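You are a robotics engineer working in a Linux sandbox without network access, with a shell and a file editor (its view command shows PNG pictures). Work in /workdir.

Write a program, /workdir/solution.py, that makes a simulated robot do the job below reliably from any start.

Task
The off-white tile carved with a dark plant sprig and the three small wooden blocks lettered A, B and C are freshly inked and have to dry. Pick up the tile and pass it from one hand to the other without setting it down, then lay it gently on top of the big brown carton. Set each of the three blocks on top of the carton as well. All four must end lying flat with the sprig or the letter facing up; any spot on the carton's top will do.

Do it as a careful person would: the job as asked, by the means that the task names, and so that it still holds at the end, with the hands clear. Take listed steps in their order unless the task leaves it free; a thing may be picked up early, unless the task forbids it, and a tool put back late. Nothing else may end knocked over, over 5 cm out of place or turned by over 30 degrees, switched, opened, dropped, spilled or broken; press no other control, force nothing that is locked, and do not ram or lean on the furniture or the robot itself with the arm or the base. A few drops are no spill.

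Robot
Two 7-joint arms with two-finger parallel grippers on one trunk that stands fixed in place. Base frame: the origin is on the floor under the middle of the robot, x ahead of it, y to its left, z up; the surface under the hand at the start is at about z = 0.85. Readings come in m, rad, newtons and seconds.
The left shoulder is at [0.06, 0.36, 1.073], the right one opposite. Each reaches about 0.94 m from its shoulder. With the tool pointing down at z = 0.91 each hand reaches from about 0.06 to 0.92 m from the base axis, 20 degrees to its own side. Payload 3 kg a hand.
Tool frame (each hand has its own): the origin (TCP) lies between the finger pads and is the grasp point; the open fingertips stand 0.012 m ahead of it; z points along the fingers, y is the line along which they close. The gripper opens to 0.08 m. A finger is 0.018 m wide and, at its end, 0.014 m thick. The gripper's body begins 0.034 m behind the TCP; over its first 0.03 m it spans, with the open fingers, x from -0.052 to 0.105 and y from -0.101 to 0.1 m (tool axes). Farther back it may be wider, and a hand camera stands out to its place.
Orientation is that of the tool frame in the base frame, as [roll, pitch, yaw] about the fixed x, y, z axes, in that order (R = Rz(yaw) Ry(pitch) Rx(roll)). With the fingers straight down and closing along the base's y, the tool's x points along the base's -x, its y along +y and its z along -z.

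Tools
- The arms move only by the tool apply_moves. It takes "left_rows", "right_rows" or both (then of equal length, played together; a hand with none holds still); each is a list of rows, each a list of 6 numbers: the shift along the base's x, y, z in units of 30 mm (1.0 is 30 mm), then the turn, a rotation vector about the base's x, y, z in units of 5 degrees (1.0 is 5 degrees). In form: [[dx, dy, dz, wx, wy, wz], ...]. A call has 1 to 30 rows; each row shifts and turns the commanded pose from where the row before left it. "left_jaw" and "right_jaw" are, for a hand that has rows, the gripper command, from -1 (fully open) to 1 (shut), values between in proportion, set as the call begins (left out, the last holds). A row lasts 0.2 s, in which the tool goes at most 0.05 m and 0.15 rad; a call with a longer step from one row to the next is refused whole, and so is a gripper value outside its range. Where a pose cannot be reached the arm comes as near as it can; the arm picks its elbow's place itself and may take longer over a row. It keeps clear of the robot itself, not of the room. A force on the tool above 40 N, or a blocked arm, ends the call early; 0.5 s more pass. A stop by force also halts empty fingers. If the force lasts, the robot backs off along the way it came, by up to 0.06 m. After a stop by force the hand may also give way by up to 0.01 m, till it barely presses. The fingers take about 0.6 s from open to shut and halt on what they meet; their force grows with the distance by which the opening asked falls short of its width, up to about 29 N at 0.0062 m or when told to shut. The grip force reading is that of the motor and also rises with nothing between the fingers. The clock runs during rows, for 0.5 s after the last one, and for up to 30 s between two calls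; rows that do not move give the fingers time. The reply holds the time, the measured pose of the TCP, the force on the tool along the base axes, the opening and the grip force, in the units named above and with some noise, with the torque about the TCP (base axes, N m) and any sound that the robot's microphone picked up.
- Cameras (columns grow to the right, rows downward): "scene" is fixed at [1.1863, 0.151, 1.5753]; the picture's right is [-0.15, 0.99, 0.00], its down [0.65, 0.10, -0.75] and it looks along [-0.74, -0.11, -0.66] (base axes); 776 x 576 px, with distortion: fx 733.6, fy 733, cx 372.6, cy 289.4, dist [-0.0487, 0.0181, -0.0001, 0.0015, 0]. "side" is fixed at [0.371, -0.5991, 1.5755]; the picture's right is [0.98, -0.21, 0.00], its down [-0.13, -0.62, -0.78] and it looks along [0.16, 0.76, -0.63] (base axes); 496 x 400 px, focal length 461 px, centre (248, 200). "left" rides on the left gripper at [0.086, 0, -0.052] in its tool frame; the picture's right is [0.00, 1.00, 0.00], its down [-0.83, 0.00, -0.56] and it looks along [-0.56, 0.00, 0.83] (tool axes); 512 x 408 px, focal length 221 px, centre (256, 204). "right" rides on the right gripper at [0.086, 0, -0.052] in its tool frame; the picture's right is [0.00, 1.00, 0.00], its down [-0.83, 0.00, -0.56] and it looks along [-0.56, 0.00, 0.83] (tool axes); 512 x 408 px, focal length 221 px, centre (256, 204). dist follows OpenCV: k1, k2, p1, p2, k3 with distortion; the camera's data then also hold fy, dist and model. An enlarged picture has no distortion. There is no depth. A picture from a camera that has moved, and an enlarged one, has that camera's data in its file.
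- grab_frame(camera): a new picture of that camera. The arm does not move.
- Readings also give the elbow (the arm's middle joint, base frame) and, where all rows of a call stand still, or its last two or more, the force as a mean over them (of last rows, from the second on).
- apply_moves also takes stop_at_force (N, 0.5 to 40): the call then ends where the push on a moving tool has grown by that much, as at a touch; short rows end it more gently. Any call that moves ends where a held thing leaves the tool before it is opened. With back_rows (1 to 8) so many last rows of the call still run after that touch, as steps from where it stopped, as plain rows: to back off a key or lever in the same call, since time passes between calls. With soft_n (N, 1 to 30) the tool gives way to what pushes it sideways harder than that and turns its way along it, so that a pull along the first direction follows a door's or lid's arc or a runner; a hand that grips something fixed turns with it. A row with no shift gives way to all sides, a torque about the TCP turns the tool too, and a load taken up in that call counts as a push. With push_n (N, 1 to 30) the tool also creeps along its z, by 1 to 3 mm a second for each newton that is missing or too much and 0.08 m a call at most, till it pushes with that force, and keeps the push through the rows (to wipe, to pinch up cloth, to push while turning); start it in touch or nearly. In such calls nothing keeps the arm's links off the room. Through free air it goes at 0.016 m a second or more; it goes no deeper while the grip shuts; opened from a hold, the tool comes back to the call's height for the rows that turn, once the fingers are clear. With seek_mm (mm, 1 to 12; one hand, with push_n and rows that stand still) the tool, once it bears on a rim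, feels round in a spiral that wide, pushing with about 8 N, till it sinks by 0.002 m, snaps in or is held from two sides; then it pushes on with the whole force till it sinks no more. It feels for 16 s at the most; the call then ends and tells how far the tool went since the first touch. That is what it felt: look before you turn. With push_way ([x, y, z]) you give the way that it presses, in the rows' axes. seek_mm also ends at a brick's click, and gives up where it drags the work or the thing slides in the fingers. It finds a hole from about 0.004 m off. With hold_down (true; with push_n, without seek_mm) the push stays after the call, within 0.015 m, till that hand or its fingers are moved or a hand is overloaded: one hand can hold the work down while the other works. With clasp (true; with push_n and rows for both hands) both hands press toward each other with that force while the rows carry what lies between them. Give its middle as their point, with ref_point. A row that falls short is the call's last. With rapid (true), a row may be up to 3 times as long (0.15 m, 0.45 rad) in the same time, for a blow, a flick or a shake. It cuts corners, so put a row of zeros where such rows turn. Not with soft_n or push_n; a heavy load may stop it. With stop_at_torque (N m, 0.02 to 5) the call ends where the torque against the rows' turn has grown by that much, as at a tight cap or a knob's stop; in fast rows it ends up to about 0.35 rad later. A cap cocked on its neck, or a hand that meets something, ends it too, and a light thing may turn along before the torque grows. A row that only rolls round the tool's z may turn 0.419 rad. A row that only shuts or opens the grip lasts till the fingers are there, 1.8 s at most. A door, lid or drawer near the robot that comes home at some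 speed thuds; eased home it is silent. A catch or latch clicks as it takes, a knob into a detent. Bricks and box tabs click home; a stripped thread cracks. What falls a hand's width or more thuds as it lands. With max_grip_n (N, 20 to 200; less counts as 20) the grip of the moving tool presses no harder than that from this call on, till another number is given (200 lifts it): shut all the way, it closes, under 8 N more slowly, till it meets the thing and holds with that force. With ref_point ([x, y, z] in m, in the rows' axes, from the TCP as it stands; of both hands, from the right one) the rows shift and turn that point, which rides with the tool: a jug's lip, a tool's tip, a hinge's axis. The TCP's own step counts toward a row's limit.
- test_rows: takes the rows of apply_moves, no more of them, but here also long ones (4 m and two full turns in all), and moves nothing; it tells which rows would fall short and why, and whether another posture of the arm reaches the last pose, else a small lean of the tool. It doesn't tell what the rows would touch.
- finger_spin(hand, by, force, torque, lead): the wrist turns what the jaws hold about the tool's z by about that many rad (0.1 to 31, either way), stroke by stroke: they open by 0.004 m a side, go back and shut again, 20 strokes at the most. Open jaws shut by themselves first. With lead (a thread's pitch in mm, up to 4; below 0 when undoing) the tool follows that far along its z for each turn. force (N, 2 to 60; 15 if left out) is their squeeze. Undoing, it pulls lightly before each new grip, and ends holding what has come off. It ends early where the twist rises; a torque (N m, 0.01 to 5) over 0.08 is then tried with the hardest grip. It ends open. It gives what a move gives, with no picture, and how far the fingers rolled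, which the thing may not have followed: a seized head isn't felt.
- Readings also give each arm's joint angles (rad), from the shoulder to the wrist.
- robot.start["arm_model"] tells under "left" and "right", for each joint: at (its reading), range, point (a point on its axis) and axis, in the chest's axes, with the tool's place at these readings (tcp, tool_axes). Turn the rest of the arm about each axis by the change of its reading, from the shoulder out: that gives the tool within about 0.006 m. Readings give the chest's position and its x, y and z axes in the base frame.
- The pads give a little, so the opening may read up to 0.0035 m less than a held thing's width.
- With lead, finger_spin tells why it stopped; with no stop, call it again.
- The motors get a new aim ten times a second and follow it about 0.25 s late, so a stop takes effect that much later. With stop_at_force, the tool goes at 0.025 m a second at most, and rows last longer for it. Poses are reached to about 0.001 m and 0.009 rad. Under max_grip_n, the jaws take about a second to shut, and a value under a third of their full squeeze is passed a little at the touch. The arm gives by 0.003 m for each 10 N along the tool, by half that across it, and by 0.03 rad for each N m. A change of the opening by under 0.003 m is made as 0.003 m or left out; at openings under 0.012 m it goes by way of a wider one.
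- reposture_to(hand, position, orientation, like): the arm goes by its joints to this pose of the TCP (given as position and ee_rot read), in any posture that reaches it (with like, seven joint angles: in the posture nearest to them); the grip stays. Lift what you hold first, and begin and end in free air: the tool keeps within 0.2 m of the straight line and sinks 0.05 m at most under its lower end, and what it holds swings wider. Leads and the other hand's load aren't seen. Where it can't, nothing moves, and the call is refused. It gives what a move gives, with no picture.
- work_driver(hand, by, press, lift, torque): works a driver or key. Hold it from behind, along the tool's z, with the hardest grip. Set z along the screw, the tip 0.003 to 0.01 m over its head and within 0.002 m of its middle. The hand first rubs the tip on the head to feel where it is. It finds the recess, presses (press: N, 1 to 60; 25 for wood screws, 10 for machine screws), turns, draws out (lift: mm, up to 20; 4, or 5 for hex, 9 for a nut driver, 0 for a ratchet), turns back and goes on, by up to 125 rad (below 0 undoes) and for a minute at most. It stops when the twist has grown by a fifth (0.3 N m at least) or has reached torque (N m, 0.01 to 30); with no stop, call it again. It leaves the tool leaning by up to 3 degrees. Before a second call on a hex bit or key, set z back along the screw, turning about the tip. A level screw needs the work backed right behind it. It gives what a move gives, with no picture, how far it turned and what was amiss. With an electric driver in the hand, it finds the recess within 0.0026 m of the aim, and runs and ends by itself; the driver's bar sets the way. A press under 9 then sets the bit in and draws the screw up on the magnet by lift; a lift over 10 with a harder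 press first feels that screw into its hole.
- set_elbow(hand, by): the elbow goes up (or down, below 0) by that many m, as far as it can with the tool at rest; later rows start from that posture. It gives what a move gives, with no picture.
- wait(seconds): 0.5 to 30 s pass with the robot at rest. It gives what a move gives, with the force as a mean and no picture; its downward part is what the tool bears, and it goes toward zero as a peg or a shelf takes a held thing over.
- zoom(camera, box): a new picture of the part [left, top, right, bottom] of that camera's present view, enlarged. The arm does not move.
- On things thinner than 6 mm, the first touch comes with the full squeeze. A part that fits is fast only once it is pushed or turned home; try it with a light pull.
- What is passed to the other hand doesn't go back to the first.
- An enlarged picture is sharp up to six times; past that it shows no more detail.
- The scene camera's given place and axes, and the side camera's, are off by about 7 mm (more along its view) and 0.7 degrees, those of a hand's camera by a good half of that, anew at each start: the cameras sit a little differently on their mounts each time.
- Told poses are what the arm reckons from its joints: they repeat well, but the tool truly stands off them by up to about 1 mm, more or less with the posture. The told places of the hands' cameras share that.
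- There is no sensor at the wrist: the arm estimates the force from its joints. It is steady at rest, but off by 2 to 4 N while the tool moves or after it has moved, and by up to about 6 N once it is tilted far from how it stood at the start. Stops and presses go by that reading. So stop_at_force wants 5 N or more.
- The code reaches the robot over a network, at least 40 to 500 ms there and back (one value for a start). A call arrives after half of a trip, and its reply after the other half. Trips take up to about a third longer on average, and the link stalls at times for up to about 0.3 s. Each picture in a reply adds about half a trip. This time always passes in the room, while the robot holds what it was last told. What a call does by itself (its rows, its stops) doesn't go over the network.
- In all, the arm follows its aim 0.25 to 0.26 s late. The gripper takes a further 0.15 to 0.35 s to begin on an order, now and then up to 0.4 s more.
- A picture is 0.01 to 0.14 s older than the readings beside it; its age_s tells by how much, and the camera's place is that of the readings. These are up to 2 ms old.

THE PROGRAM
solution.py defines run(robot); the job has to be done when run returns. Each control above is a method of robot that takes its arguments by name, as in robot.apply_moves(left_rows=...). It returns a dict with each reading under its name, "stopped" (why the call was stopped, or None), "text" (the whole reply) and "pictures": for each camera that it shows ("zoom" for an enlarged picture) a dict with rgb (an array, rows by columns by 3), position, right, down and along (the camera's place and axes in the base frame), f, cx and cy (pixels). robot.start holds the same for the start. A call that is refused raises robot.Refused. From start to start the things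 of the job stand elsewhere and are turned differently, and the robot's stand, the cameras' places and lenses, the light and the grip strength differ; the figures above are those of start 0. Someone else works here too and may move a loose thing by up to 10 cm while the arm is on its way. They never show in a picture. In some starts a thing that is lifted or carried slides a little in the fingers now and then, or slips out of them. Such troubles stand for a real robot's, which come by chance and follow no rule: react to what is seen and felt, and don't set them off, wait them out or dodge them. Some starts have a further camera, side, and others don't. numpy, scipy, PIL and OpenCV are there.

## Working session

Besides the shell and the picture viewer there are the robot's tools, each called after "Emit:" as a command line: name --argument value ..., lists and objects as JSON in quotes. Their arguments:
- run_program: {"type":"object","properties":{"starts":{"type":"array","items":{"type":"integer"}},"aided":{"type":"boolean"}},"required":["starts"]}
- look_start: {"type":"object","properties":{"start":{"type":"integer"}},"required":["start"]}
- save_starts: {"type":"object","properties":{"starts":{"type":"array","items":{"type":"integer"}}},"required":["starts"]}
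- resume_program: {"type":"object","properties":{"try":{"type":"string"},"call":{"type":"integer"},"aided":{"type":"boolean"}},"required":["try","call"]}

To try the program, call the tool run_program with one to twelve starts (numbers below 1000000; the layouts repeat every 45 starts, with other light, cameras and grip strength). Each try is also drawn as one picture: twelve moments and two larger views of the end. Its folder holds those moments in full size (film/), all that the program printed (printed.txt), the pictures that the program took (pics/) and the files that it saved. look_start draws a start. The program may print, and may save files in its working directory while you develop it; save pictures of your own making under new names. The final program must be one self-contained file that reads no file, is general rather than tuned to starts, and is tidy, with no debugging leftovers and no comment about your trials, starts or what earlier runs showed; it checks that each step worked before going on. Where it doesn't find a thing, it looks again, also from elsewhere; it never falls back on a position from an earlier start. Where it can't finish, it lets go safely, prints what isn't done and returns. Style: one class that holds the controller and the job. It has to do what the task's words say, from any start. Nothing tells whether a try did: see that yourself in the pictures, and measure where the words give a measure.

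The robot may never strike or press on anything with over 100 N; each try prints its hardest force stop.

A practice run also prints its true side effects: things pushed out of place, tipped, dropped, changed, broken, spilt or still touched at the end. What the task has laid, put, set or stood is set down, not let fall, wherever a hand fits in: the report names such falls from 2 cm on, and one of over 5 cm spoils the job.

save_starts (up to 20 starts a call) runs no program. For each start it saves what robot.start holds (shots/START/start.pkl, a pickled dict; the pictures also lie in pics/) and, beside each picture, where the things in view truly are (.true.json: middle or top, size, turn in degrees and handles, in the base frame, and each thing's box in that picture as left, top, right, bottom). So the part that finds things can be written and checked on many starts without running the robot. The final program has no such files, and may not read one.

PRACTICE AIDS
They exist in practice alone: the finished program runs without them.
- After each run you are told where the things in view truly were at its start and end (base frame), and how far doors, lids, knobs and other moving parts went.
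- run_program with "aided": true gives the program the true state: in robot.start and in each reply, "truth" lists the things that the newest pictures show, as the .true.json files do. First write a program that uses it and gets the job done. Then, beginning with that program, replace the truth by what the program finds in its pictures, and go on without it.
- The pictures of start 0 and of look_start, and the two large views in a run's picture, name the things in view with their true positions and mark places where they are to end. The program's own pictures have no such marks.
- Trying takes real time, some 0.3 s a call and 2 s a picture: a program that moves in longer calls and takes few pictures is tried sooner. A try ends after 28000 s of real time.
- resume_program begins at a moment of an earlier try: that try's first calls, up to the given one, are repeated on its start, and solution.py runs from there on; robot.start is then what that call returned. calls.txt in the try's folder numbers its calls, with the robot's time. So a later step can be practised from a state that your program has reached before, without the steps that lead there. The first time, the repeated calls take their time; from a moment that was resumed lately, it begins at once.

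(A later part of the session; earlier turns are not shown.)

```bash
cd /workdir/dev; wc -l f1.txt; grep "Trouble\|Not on\|Error" f1.txt | head -40; ps aux | grep -c "fuzz"; sed -n 1,560p job.py
```

```text
119 f1.txt
40 cpu 18 P P179/24 r:tile(-9) l:tile(-135) ~r5 lay(-86,30) R in17 | Trouble: no safe way for the right arm to change i x2; tile done x1
66 cpu 13 P l:B >t P P155/226 P P28/222 P P33/221 P ~lR4 P P P P | Trouble: no safe way for the right hand x5; Not on the carton as asked: tile, A, B, C x1
5
"""Pass the inked tile from hand to hand, then set it and three type blocks on the carton.

The tile is wider than the jaws open, so it is first slid partly over the table's edge, where the
right hand can pinch its blank rim. The left hand takes it from there and lays it on the carton's
edge, and a push brings all of it onto the top. The blocks are gripped by their sides; one that
has fallen over is set down at another lean of the hand until its letter is up again.

Everything is found with the hands' cameras, and looked at once more just before it is touched.
Every move is first tried on a model of the arms. After any trouble the table is surveyed afresh.

Poses are 4 x 4 matrices in the base frame, mostly in batches. Angles are in degrees.
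"""
from collections import namedtuple

import cv2
import numpy as np
from numpy.linalg import inv, norm
from scipy.optimize import minimize
from scipy.spatial.distance import cdist
from scipy.spatial.transform import Rotation

Box = namedtuple("Box", "pose size")
View = namedtuple("View", "rgb pose focal centre")
Plan = namedtuple("Plan", "cost choice posture route steps joints")
Grasp = namedtuple("Grasp", "hand name plan opening hold")

OTHER = {"left": "right", "right": "left"}
BLANK = (np.nan,) * 3
BLOCKS = ("A", "B", "C")
ITEMS = ("tile", *BLOCKS)
SIZES = {"table": np.array([0.66, 0.6, 0.85]), "carton": np.array([0.24, 0.28, 0.2]),
         "book": np.array([0.15, 0.21, 0.018]), "tile": np.array([0.09, 0.12, 0.012]),
         **dict.fromkeys(BLOCKS, np.array([0.034, 0.05, 0.023]))}
TABLE_TOP = SIZES["table"][2]
CARTON_TOP = TABLE_TOP + SIZES["carton"][2]
# The middles of the areas in which the table and the carton are looked for.
AHEAD = np.array([0.65, 0, TABLE_TOP])
CARTON_SIDE = np.array([0.72, -0.15, CARTON_TOP])

# The prints as pen strokes, in mm from the middle of the face: width, then x, y of each point.
PRINTS = {
    "tile": [(0.8, -32.5, -43.4, 32.5, -43.4, 32.5, 43.4, -32.5, 43.4, -32.5, -43.4),
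             (2, 1, -39, 1, -25), (14, 1.3, -20, 0, -8), (4, -1, -5, -1.3, 32),
             (4, -3, -8, -15.5, 19), (4, 3, -8, 19, 19)],
    "A": [(6, -0.6, 11, -8, -10.5), (2.6, 2.4, 12.5, 11.9, -12.3), (2.2, -3, -3.6, 8, -3.6),
          (1.8, -13.3, -12.5, -3, -12.5), (1.8, 7.3, -12.5, 13.8, -12.5)],
    "B": [(6.8, 7.2, 11.3, 7.2, -10.8), (2, 13.3, 13.7, -4, 13.7), (2, 13.3, -13.1, -5, -13.1),
          (2, 4, 1.1, -5, 1.1), (6.6, -6.3, 10.5, -7.6, 8, -6.3, 5.3),
          (6.8, -8, -2.6, -9.9, -6, -8, -9.8)],
    "C": [(6.6, 7.6, 8, 9.9, 2.5, 9.9, -2.5, 7.6, -7.6),
          (2.2, -10.1, 7, -10.1, 11.7, -2, 13.1, 4, 12.3, 8, 9),
          (2.2, -10.3, -6, -9.8, -11.3, -2, -12.6, 4, -11.8, 8, -8.5)],
}
# How well a picture has to match, at the least: a print, a small thing's outline, the carton.
LIKENESS = {"tile": 0.78, **dict.fromkeys(BLOCKS, 0.86)}
OUTLINE_FIT = 0.5
CARTON_FIT = 0.55

# Tool orientations: fingers down, and fingers ahead with one jaw above the other.
DOWN = np.diag([-1.0, 1, -1, 1])
LEVEL = np.array([[0.0, 0, 1, 0], [-1, 0, 0, 0], [0, -1, 0, 0], [0, 0, 0, 1]])
LENS = (0.086, 0, -0.052)
# Where the lens goes for an overview (x, y, z, yaw, tilt); the last place is the hand's rest.
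LOOKOUTS = {"right": [(0.50, -0.24, 1.42, 0, 10), (0.36, -0.34, 1.42, 15, 0)],
            "left": [(0.55, 0.17, 1.27, 0, 25), (0.40, 0.21, 1.30, 0, 20), (0.28, 0.38, 1.40, 0, 10)]}

# The hand and one shut finger as balls in the tool frame: x, y, z, radius.
PALM = np.array([(0, y, z, 0.03) for y in (-0.074, -0.037, 0, 0.037, 0.074) for z in (-0.062, -0.08)]
                + [(-0.03, 0, -0.058, 0.026), (0.082, 0, -0.057, 0.028), (0.045, 0, -0.075, 0.02),
                   (0, 0, -0.12, 0.048), (-0.045, 0, -0.125, 0.04), (0, 0, -0.17, 0.048),
                   (0, 0, -0.235, 0.052)])
FINGER = np.array([(-0.003, 0.007, 0.004, 0.008), (0.003, 0.007, 0.004, 0.008),
                   (0, 0.011, -0.011, 0.011), (0, 0.014, -0.028, 0.013)])
TIPS = ((-0.009, 0, 0.012), (0.009, 0, 0.012))
# For each joint, in radians: how widely other postures are tried, and the most it turns in one stage.
SCATTER = np.array([0.8, 0.5, 0.8, 0.4, 1.2, 0.5, 1.2])
STAGE = np.array([0.6, 0.6, 0.6, 0.6, 0.9, 0.9, 2.0])

WIDE_OPEN = 0.08
PINCH_OPENING = 0.044
LEEWAY = 0.022  # how much wider than a block the jaws open
HOVER = 0.08    # the height of the last look before a touch
INLAND = 0.12   # how far from the table's edges a block is best handled
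LEANS = np.array([0, 15, -15, 30, -25, 40, -35, 50])  # of the hand on a block
PATIENCE = 16   # the number of troubles at which the job is given up


# ---------------------------------------------------------------- geometry

def frame(x=0, y=0, z=0, yaw=0, pitch=0):
    """Poses from shifts and angles; the arguments broadcast."""
    x, y, z, yaw, pitch = np.broadcast_arrays(x, y, z, yaw, pitch)
    turns = Rotation.from_euler("ZY", np.c_[yaw.ravel(), pitch.ravel()], degrees=True)
    poses = np.tile(np.eye(4), x.shape + (1, 1))
    poses[..., :3, :3] = turns.as_matrix().reshape(x.shape + (3, 3))
    poses[..., :3, 3] = np.stack([x, y, z], -1)
    return poses


def choices(*values):
    """Every combination of the values, as one flat array for each argument."""
    return [grid.ravel() for grid in np.meshgrid(*values, indexing="ij")]


def sequence(*poses):
    """Batches of poses joined into a batch of paths."""
    return np.stack(np.broadcast_arrays(*poses), -3)


def place(poses):
    return poses[..., :3, 3]


def heading(poses):
    return np.degrees(np.arctan2(poses[..., 1, 0], poses[..., 0, 0]))


def apply(poses, points):
    return np.asarray(points) @ poses[..., :3, :3].swapaxes(-1, -2) + place(poses)[..., None, :]


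def turn_between(start, goal):
    turns = goal[..., :3, :3] @ start[..., :3, :3].swapaxes(-1, -2)
    return Rotation.from_matrix(turns.reshape(-1, 3, 3)).as_rotvec().reshape(turns.shape[:-1])


def span(start, goal, lever=0.3):
    """The length of a move, in which a turn counts as the arc of a lever."""
    return np.maximum(norm(place(goal) - place(start), axis=-1),
                      lever * norm(turn_between(start, goal), axis=-1))


def between(start, goal, count):
    """Evenly spaced poses on the way from one batch of poses to another, ending at the goal."""
    turn = turn_between(start, goal)
    for share in np.arange(1, count + 1) / count:
        poses = start + share * (goal - start)
        poses[:, :3, :3] = Rotation.from_rotvec(share * turn).as_matrix() @ start[:, :3, :3]
        yield poses


def top(box):
    return box.pose @ frame(z=box.size[2] / 2)


def foot(box):
    """The point on which an upright box stands."""
    return place(box.pose) - [0, 0, box.size[2] / 2]


def face_turns():
    """The turns of a box that bring each of its six faces to the top."""
    return frame(yaw=[0, 0, 0, 0, 90, 90], pitch=[0, 90, 180, -90, 90, -90])


def upright(box):
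    """The same box, with its axes renamed so that z is the one that points up."""
    turn = max(face_turns(), key=lambda turn: (box.pose @ turn)[2, 2])
    return Box(box.pose @ turn, np.abs(box.size @ turn[:3, :3]))


def faces_up(box):
    return box.pose[2, 2] > 0.9


def gap(points, box, axes=3):
    """Distance of points from a box, negative inside it; with two axes, as seen from above."""
    beyond = (np.abs((points - place(box.pose)) @ box.pose[:3, :3]) - box.size / 2)[..., :axes]
    return norm(np.maximum(beyond, 0), axis=-1) + np.minimum(beyond.max(-1), 0)


def hidden(points, eyes, box):
    """Whether a box stands between points and the eyes that look at them."""
    start, end = (np.subtract(p, place(box.pose)) @ box.pose[:3, :3] for p in (points, eyes))
    shares = np.array([(side * box.size / 2 - start) / (end - start + 1e-9) for side in (1, -1)])
    return shares.min(0).max(-1).clip(0, 1) < shares.max(0).min(-1).clip(0, 1)


def rim(size, spacing, inset=0.0):
    """Frames along the edges of a box's top, in the box's frame, with x pointing inward."""
    sides = []
    for side in range(4):
        depth, half = size[side % 2] / 2, size[1 - side % 2] / 2 - inset
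        along = np.linspace(-half, half, round(2 * half / spacing) + 1)
        sides.append(frame(yaw=90 * side) @ frame(-depth, along, size[2] / 2))
    return np.concatenate(sides)


def hull(size, spacing=0.03):
    """Points along the upper and lower edges of a box, in its frame."""
    points = place(rim(size, spacing))
    return np.vstack([points, -points])


def footprint_gaps(poses, size, boxes):
    """How far a thing at each of the poses is from each of the boxes, as seen from above."""
    points = apply(poses, np.vstack([place(rim(size, 0.025)), np.zeros(3)]))
    corners = [apply(inv(poses) @ box.pose, place(rim(box.size, np.inf))) for box in boxes]
    return np.minimum(np.stack([gap(points, box, 2).min(-1) for box in boxes], -1),
                      gap(np.stack(corners, -3), Box(np.eye(4), size), 2).min(-1))


def spots_on(box, spacing, inset):
    """A grid of x and y on a box's top, in the box's frame."""
    return choices(*(np.linspace(-half, half, round(2 * half / spacing) + 1)
                     for half in box.size[:2] / 2 - inset))


def pinches(tiles, ways, skews=0):
    """Level tool poses at the rim of each tile, aimed at its middle along some ways, or skew to that."""
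    to_rim = 1 / np.abs(frame(yaw=ways)[:, :2, 0] / SIZES["tile"][:2] * 2).max(1)
    inward = frame(-np.minimum(to_rim - 0.009, 0.056), yaw=skews)
    return tiles[..., None, :, :] @ frame(yaw=ways) @ inward @ LEVEL


def settings(hold, size):
    """For each lean, the tool pose that sets a held block on the origin, how far the block then
    has to tip to lie flat, and whether its print will face up (1), aside (0) or down (-1)."""
    tools = frame(pitch=LEANS) @ DOWN
    blocks = tools @ hold
    rises = blocks[:, 2, :3]
    tools = frame(z=np.abs(rises) @ size / 2) @ frame(*-place(blocks).T) @ tools
    return tools, np.degrees(np.arccos(np.abs(rises).max(1).clip(0, 1))), np.rint(rises[:, 2])


def setting_costs(hold, size):
    _, tipping, facing = settings(hold, size)
    return np.where(tipping < 17, 0.1 * tipping + 3 * (1 - facing), np.inf)


def pushers(tiles, goals):
    """Tool poses in the tile's frame, and openings, for two fingers to push tiles to their goals.

    The fingers bear on one side if the way is nearly square to it, or else astride a corner.
    """
    half, ways = SIZES["tile"][:2] / 2, place(inv(tiles) @ goals)[:, :2]
    signs = np.sign(ways) * (np.abs(ways) > 0.14 * norm(ways, axis=1, keepdims=True))
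    astride = signs.all(1)
    middles = -signs * half / (1 + astride[:, None])
    yaw = np.degrees(np.arctan2(signs[:, 1] * half[0], signs[:, 0] * half[1]))
    return frame(*middles.T, 0.009, yaw) @ frame(-0.009), np.where(astride, norm(half), PINCH_OPENING)


def cheapest(plans):
    return min(plans, key=lambda plan: plan.cost)


def with_lens_at(x, y, z, yaw, tilt):
    return frame(x, y, z, yaw, tilt) @ DOWN @ inv(frame(*LENS))


def home(hand):
    return with_lens_at(*LOOKOUTS[hand][-1])


# ---------------------------------------------------------------- arm model

def chain(model, joints):
    """Tool poses, and a point on each joint's axis with that axis, for a batch of joint angles."""
    turns = ((joints - model["at"])[..., None] * model["axis"]).reshape(-1, 3)
    turns = Rotation.from_rotvec(turns).as_matrix().reshape(-1, 7, 3, 3)
    turn, shift, points, axes = np.tile(np.eye(3), (len(joints), 1, 1)), 0, [], []
    for i, (point, axis) in enumerate(zip(model["point"], model["axis"])):
        points.append(turn @ point + shift)
        axes.append(turn @ axis)
        turn = turn @ turns[:, i]
        shift = points[-1] - turn @ point
    tool = np.tile(np.eye(4), (len(joints), 1, 1))
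    tool[:, :3, :3], tool[:, :3, 3] = turn @ model["tool_axes"].T, turn @ model["tcp"] + shift
    return tool, np.stack(points, 1), np.stack(axes, 1)


def solve(model, joints, goals):
    """The least change of the joints that brings the tool to goals close by."""
    for _ in range(4):
        tool, points, axes = chain(model, joints)
        twist = np.cross(tool[:, :3, :3], goals[:, :3, :3], axis=1).sum(2) / 2
        error = np.c_[place(goals) - place(tool), 0.3 * twist]
        effect = np.concatenate([np.cross(axes, place(tool)[:, None] - points), 0.3 * axes], 2)
        pull = np.linalg.solve(effect.swapaxes(1, 2) @ effect + 1e-4 * np.eye(6), error[..., None])
        joints = np.clip(joints + (effect @ pull)[..., 0], *model["range"].T)
    return joints, norm(error, axis=1)


def postures_at(model, seeds, tools):
    """Joint angles for tool poses, each found by starting from a seed, and their errors."""
    for poses in between(chain(model, seeds)[0], tools, 12):
        seeds, error = solve(model, seeds, poses)
    return seeds, error


def slack_of(model, joints):
    """How far the joints are from the ends of their ranges, and the elbow from stretching."""
    return np.minimum(np.abs(joints[..., None] - model["range"]).min((1, 2)), joints[:, 3] - 0.47)


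def outstretch(model, tools):
    """The way from the shoulder to the wrist."""
    return apply(tools, [[0, 0, -0.21]])[..., 0, :] - model["point"][1]


def stretch(model, tools):
    """The least share of its length that the arm needs for tool poses."""
    arm = outstretch(model, tools)
    along = (arm * tools[..., :3, 2]).sum(-1)
    return np.hypot(np.sqrt((arm ** 2).sum(-1) - along ** 2) - 0.088, along) / 0.72


def aloft(model, tools):
    """The tool poses raised above the carton's top, and drawn in as far as that height demands."""
    height = CARTON_TOP + 0.08 + 0.05 * np.abs(tools[:, 2, 1])
    tools = frame(z=np.maximum(height - place(tools)[:, 2], 0)) @ tools
    arm = outstretch(model, tools)
    allowed = np.sqrt(np.maximum(0.74 ** 2 - arm[:, 2] ** 2, 0.1))
    return frame(*arm[:, :2].T * np.minimum(allowed / norm(arm[:, :2], axis=1) - 1, 0)) @ tools


def arm_balls(model, joints, opening, cargo=np.zeros((0, 3))):
    """Centres and radii of balls that cover the arm, from the shoulder to the fingers and their cargo."""
    tool, points, axes = chain(model, joints)
    shoulder, elbow, wrist = points[:, 1], points[:, 3], points[:, 4]
    fore = axes[:, 4] * np.sign(((wrist - elbow) * axes[:, 4]).sum(1))[:, None]
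    arm = [(shoulder + 0.055 * axes[:, 1], 0.07), (shoulder - 0.055 * axes[:, 1], 0.07),
           (shoulder + 0.75 * (points[:, 2] - shoulder), 0.065), (elbow + 0.055 * axes[:, 3], 0.065),
           (elbow - 0.055 * axes[:, 3], 0.065), (wrist - 0.31 * fore, 0.062),
           (wrist - 0.23 * fore, 0.06), (wrist - 0.15 * fore + 0.05 * axes[:, 5], 0.05),
           (wrist - 0.075 * fore + 0.08 * axes[:, 5], 0.045), (wrist + 0.07 * axes[:, 5], 0.06),
           (wrist, 0.058)]
    finger = FINGER[:, :3] + np.reshape(opening, (-1, 1, 1)) * [0, 0.5, 0]
    centres = [np.stack([centre for centre, _ in arm], 1), apply(tool, PALM[:, :3]),
               apply(tool, finger), apply(tool, finger * [1, -1, 1]), apply(tool, cargo)]
    radii = [[radius for _, radius in arm], PALM[:, 3], FINGER[:, 3], FINGER[:, 3], np.zeros(len(cargo))]
    return np.concatenate(centres, 1), np.concatenate(radii)


# ---------------------------------------------------------------- vision

def pixels(view, points):
    local = (points - place(view.pose)) @ view.pose[:3, :3]
    return view.focal * local[..., :2] / np.maximum(local[..., 2:], 1e-3) + view.centre


def shades(view, at):
    """The colours at a grid of pixel places; NaN where the view has none."""
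    return cv2.remap(view.rgb, at.astype(np.float32), None, cv2.INTER_LINEAR, borderValue=BLANK)


def sample(view, points):
    return shades(view, pixels(view, points))


def lattice(middle, reach, step):
    """A level square grid of points, with x along its columns and y along its rows."""
    ticks = np.arange(-round(reach / step), round(reach / step) + 1) * step
    x, y = np.meshgrid(ticks, ticks)
    return middle + np.stack([x, y, 0 * x], -1)


def colour(rgb):
    return np.log(rgb + 12)


def warmth(rgb):
    return colour(rgb[..., :1]) - colour(rgb[..., 2:])


def redness(rgb):
    return colour(rgb[..., :1]) - colour(rgb[..., 1:2])


def best_of(finds):
    return max(finds, key=lambda find: find[-1])


def peaks(scores, grid, yaws, size, count):
    """Boxes with their tops at the best places in a grid, which has a score for each yaw, and the scores."""
    best = scores.max(0)
    for _ in range(count):
        row, column = np.unravel_index(best.argmax(), best.shape)
        pose = frame(*grid[row, column], yaws[scores[:, row, column].argmax()])
        yield Box(pose @ frame(z=-size[2] / 2), size), best[row, column]
        best[norm(grid - place(pose), axis=-1) < min(size[1] / 3, 0.05)] = -np.inf


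def polish(misfit, box, stride):
    """The box, shifted and turned a little to where it fits best, and its misfit there."""
    def moved(by):
        return Box(box.pose @ frame(by[0], by[1], yaw=np.degrees(2 * by[2] / box.size[0])), box.size)

    options = dict(initial_simplex=np.eye(4, 3, -1) * stride, xatol=1e-4, fatol=1e-3)
    best = minimize(lambda by: misfit(moved(by)), np.zeros(3), method="Nelder-Mead", options=options)
    return moved(best.x), best.fun


def find_mount(view, tool, opening):
    """How far a hand's camera sits off its told place, from the seams of the finger pads."""
    run = np.linspace(0.002, 0.013, 8)[:, None]
    seam = np.vstack([run * [0, 0, 1], run * [-1, 0, 0]]) + [0.008, 0.01 + opening / 2, -0.0047]
    to_white = np.repeat([[0, 0.0007, 0], [0, 0, -0.001]], len(run), 0)
    points = np.vstack([(seam + way * to_white) * [1, side, 1] for way in (1, -1) for side in (1, -1)])
    offset = np.zeros(3)
    for step in (0.001, 0.0002):
        trials = offset + np.stack(choices(*[np.arange(-14, 15) * step] * 3), 1)
        white, pad = np.split(colour(sample(view, apply(tool, points - trials[:, None])))[..., 2], 2, 1)
        offset = trials[np.nanargmax(np.tanh(white - pad).mean(1))]
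    return offset


def drawing(name, step, blur):
    """The face of an item as a square picture, 1 where it is blank and 0 where it is inked."""
    side, fine = 2 * round(SIZES[name][1] / 2 / step) + 1, 9
    scale = fine * 0.001 / step
    canvas = np.ones((side * fine, side * fine), np.float32)
    for width, *stroke in PRINTS[name]:
        points = np.rint(np.reshape(stroke, (-1, 2)) * scale + side * fine // 2).astype(np.int32)
        cv2.polylines(canvas, [points], False, 0, max(1, round(width * scale) - 1))
    canvas = cv2.resize(canvas, (side, side), interpolation=cv2.INTER_AREA)
    return cv2.GaussianBlur(canvas, (0, 0), blur / step)


def softened(view, point, blur):
    """The view blurred by at least so many metres around a point, and the blur that it then has."""
    pixel = norm(point - place(view.pose)) / view.focal
    if blur < 0.9 * pixel:
        return view, 0.8 * pixel
    rgb = cv2.GaussianBlur(view.rgb, (0, 0), np.sqrt((blur / pixel) ** 2 - 0.8 ** 2))
    return view._replace(rgb=rgb), blur


def fit_print(view, name, guess, expected=False):
    """The item close to a guess, and how like its print the view is there.

    Where the item is expected, glare across its face is allowed for and less of it has to show.
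    """
    glare, enough = (2, 0.45 if name == "tile" else 0.55) if expected else (0, 0.7)
    step = guess.size[0] / 36
    view, blur = softened(view, place(guess.pose), 0.85 * step)
    face = drawing(name, step, blur)
    grid = lattice(0, len(face) // 2 * step, step)
    inside = np.all(np.abs(grid[..., :2]) < guess.size[:2] / 2 - max(0.002, 2 * blur), -1)
    points = grid[inside] + [0, 0, guess.size[2] / 2]
    x, y, _ = points.T / step
    trends = np.transpose([x ** i * y ** j for i in range(glare + 1) for j in range(glare + 1 - i)])

    def misfit(box):
        shade = sample(view, apply(box.pose, points)[None])[0, :, :2].sum(1)
        seen = np.isfinite(shade)
        if seen.mean() < enough:
            return 0.0
        basis, both = trends[seen], np.c_[shade, face[inside]][seen]
        spread = np.cov((both - basis @ np.linalg.solve(basis.T @ basis, basis.T @ both)).T)
        return -spread[0, 1] / np.sqrt((spread[0, 0] + 20) * spread[1, 1])

    box, unlikeness = polish(misfit, guess, 2 * step)
    return box, -unlikeness


def find_print(view, name, middle, reach, expected=False):
    """The item whose print faces up around middle and at its height, and the likeness."""
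    size = SIZES[name]
    step = 0.004 if name == "tile" else 0.002
    grid = lattice(middle, reach + size[1] / 2, step)
    shade = sample(softened(view, middle, step / 2)[0], grid)[..., :2].sum(-1)
    if np.isnan(shade).all():
        return None, 0.0
    shade = np.nan_to_num(shade - np.nanmedian(shade))
    face = drawing(name, step, 0.7 * step)
    half = len(face) // 2
    disc = (norm(lattice(0, half, 1), axis=2) <= size[0] / 2 / step - 0.3).astype(np.float32)
    variance = cv2.filter2D(shade ** 2, -1, disc) - cv2.filter2D(shade, -1, disc) ** 2 / disc.sum()
    yaws, matches = np.arange(0.0, 360, 12), []
    for yaw in yaws:
        kernel = cv2.warpAffine(face, cv2.getRotationMatrix2D((half, half), -yaw, 1), face.shape)
        kernel = (kernel - kernel[disc > 0].mean()) * disc
        matches.append(cv2.filter2D(shade, -1, kernel / norm(kernel)))
    scores = matches / np.sqrt(np.maximum(variance, 0) + 60 * disc.sum())
    return best_of(fit_print(view, name, guess, expected) for guess, _ in peaks(scores, grid, yaws, size, 3))


def outline_fits(views, poses, size, screen, blur):
    """How well a box's edges, at each of the poses, lie on edges in the views; a screen may hide some."""
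    edges = np.array([np.roll((0, a, b), axis) for axis in range(3) for a in (-1, 1) for b in (-1, 1)])
    points = (edges + (edges == 0) * np.linspace(-0.7, 0.7, 5)[:, None, None]) * size / 2
    world, into_box = apply(poses, points.reshape(-1, 3)).reshape(-1, *points.shape), inv(poses)
    total, weight = 0, 20
    for view in views:
        eye, at = place(view.pose), pixels(view, world)
        run = at[:, -1] - at[:, 0]
        length = norm(run, axis=-1)
        width = np.maximum(blur * view.focal / norm(place(poses) - eye, axis=1), 1)
        across = run[..., ::-1] * [1, -1] * (width[:, None] / (length + 1e-6))[..., None]
        one, other = (shades(view, (at + side * across[:, None]).reshape(len(poses), -1, 2))
                      for side in (1, -1))
        steps = (colour(one) - colour(other)).reshape(world.shape)
        fits = (steps.mean(1) ** 2).sum(-1) / ((steps ** 2).sum(-1).mean(1) + 0.12 ** 2)
        length *= (apply(into_box, [eye]) * edges > size / 2).any(-1) & np.isfinite(fits)
        if screen:
            length *= ~hidden(world[:, 2], eye, screen)
        total, weight = total + (np.nan_to_num(fits) * length).sum(1), weight + length.sum(1)
    return total / weight


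def find_outline(views, size, spots, screen, yaws):
    """The box that fits the views' edges best while it stands on one of the spots, and how well."""
    trials = frame(*(spots + [0, 0, size[2] / 2]).T, np.reshape(yaws, (-1, 1))).reshape(-1, 4, 4)
    signs = np.array([-1, 0, 1])
    nudges = frame(*choices(0.001 * signs, 0.001 * signs, 0, 0.15 * signs / size.max()))
    for blur, keep in ((0.003, 150), (0.0015, 20), (0.001, 1)):
        parts = np.array_split(trials, len(trials) // 3000 + 1)
        fits = np.concatenate([outline_fits(views, poses, size, screen, blur) for poses in parts])
        best = trials[np.argsort(-fits)[:keep]]
        trials = (best[:, None] @ nudges).reshape(-1, 4, 4)
    box, misfit = polish(lambda trial: -outline_fits(views, trial.pose[None], size, screen, 0)[0],
                         Box(best[0], size), 0.001)
    return box, -misfit


def find_plain(views, name, spots, screen):
    """An item's shape, lying on any face on one of the spots, and how well it fits the views."""
    turns, stride = ([0], 6) if name == "tile" else ([0, 1, 4], 12)
    sizes = [np.abs(SIZES[name] @ turn[:3, :3]) for turn in face_turns()[turns]]
    return best_of(find_outline(views, size, spots, screen, np.arange(0, 180, stride)) for size in sizes)


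def ruddy(views, spots, screen):
    """Which spots look warmer in colour than most, as the blocks' wood does on the table."""
    warm = np.array([warmth(sample(view, spots[None]))[0, :, 0] for view in views])
    warm[np.array([hidden(spots + [0, 0, 0.002], place(view.pose), screen) for view in views])] = np.nan
    return np.ma.median(np.ma.masked_invalid(warm - np.nanmedian(warm)), 0).filled(0) > 0.08


def ways_to_lie(shape, name):
    """The poses of an item that give it a shape, with its print not facing up."""
    poses = (shape.pose @ frame(yaw=[0, 90, 180, -90])[:, None] @ inv(face_turns()[1:])).reshape(-1, 4, 4)
    return [Box(pose, SIZES[name]) for pose in poses
            if np.allclose(np.abs(shape.pose[:3, :3].T @ pose[:3, :3]) @ SIZES[name], shape.size)]


def steepness(view, face):
    """The sine of the angle at which a view looks onto a face."""
    sight = place(inv(face) @ view.pose)
    return sight[2] / norm(sight)


def letter_evidence(views, name, box):
    """How much the views speak for (positive) or against an item's print being where a box has it."""
    facing = [view for view in views if steepness(view, top(box)) > 0.3]
    return max((fit_print(view, name, box, expected=True)[1] - 0.7 for view in facing), default=0.0)


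def unprinted(view):
    """The view without its thin dark marks, which would pass for edges."""
    rgb = cv2.morphologyEx(np.nan_to_num(view.rgb), cv2.MORPH_CLOSE, np.ones((9, 9)))
    return view._replace(rgb=rgb + 0 * view.rgb)


def find_boxes(views, size, middle, reach, step, feature, count=1, bears=()):
    """The boxes whose tops, around middle and at its height, fit the views' edges best, and how well.

    The points that such a box bears have to lie over it.
```

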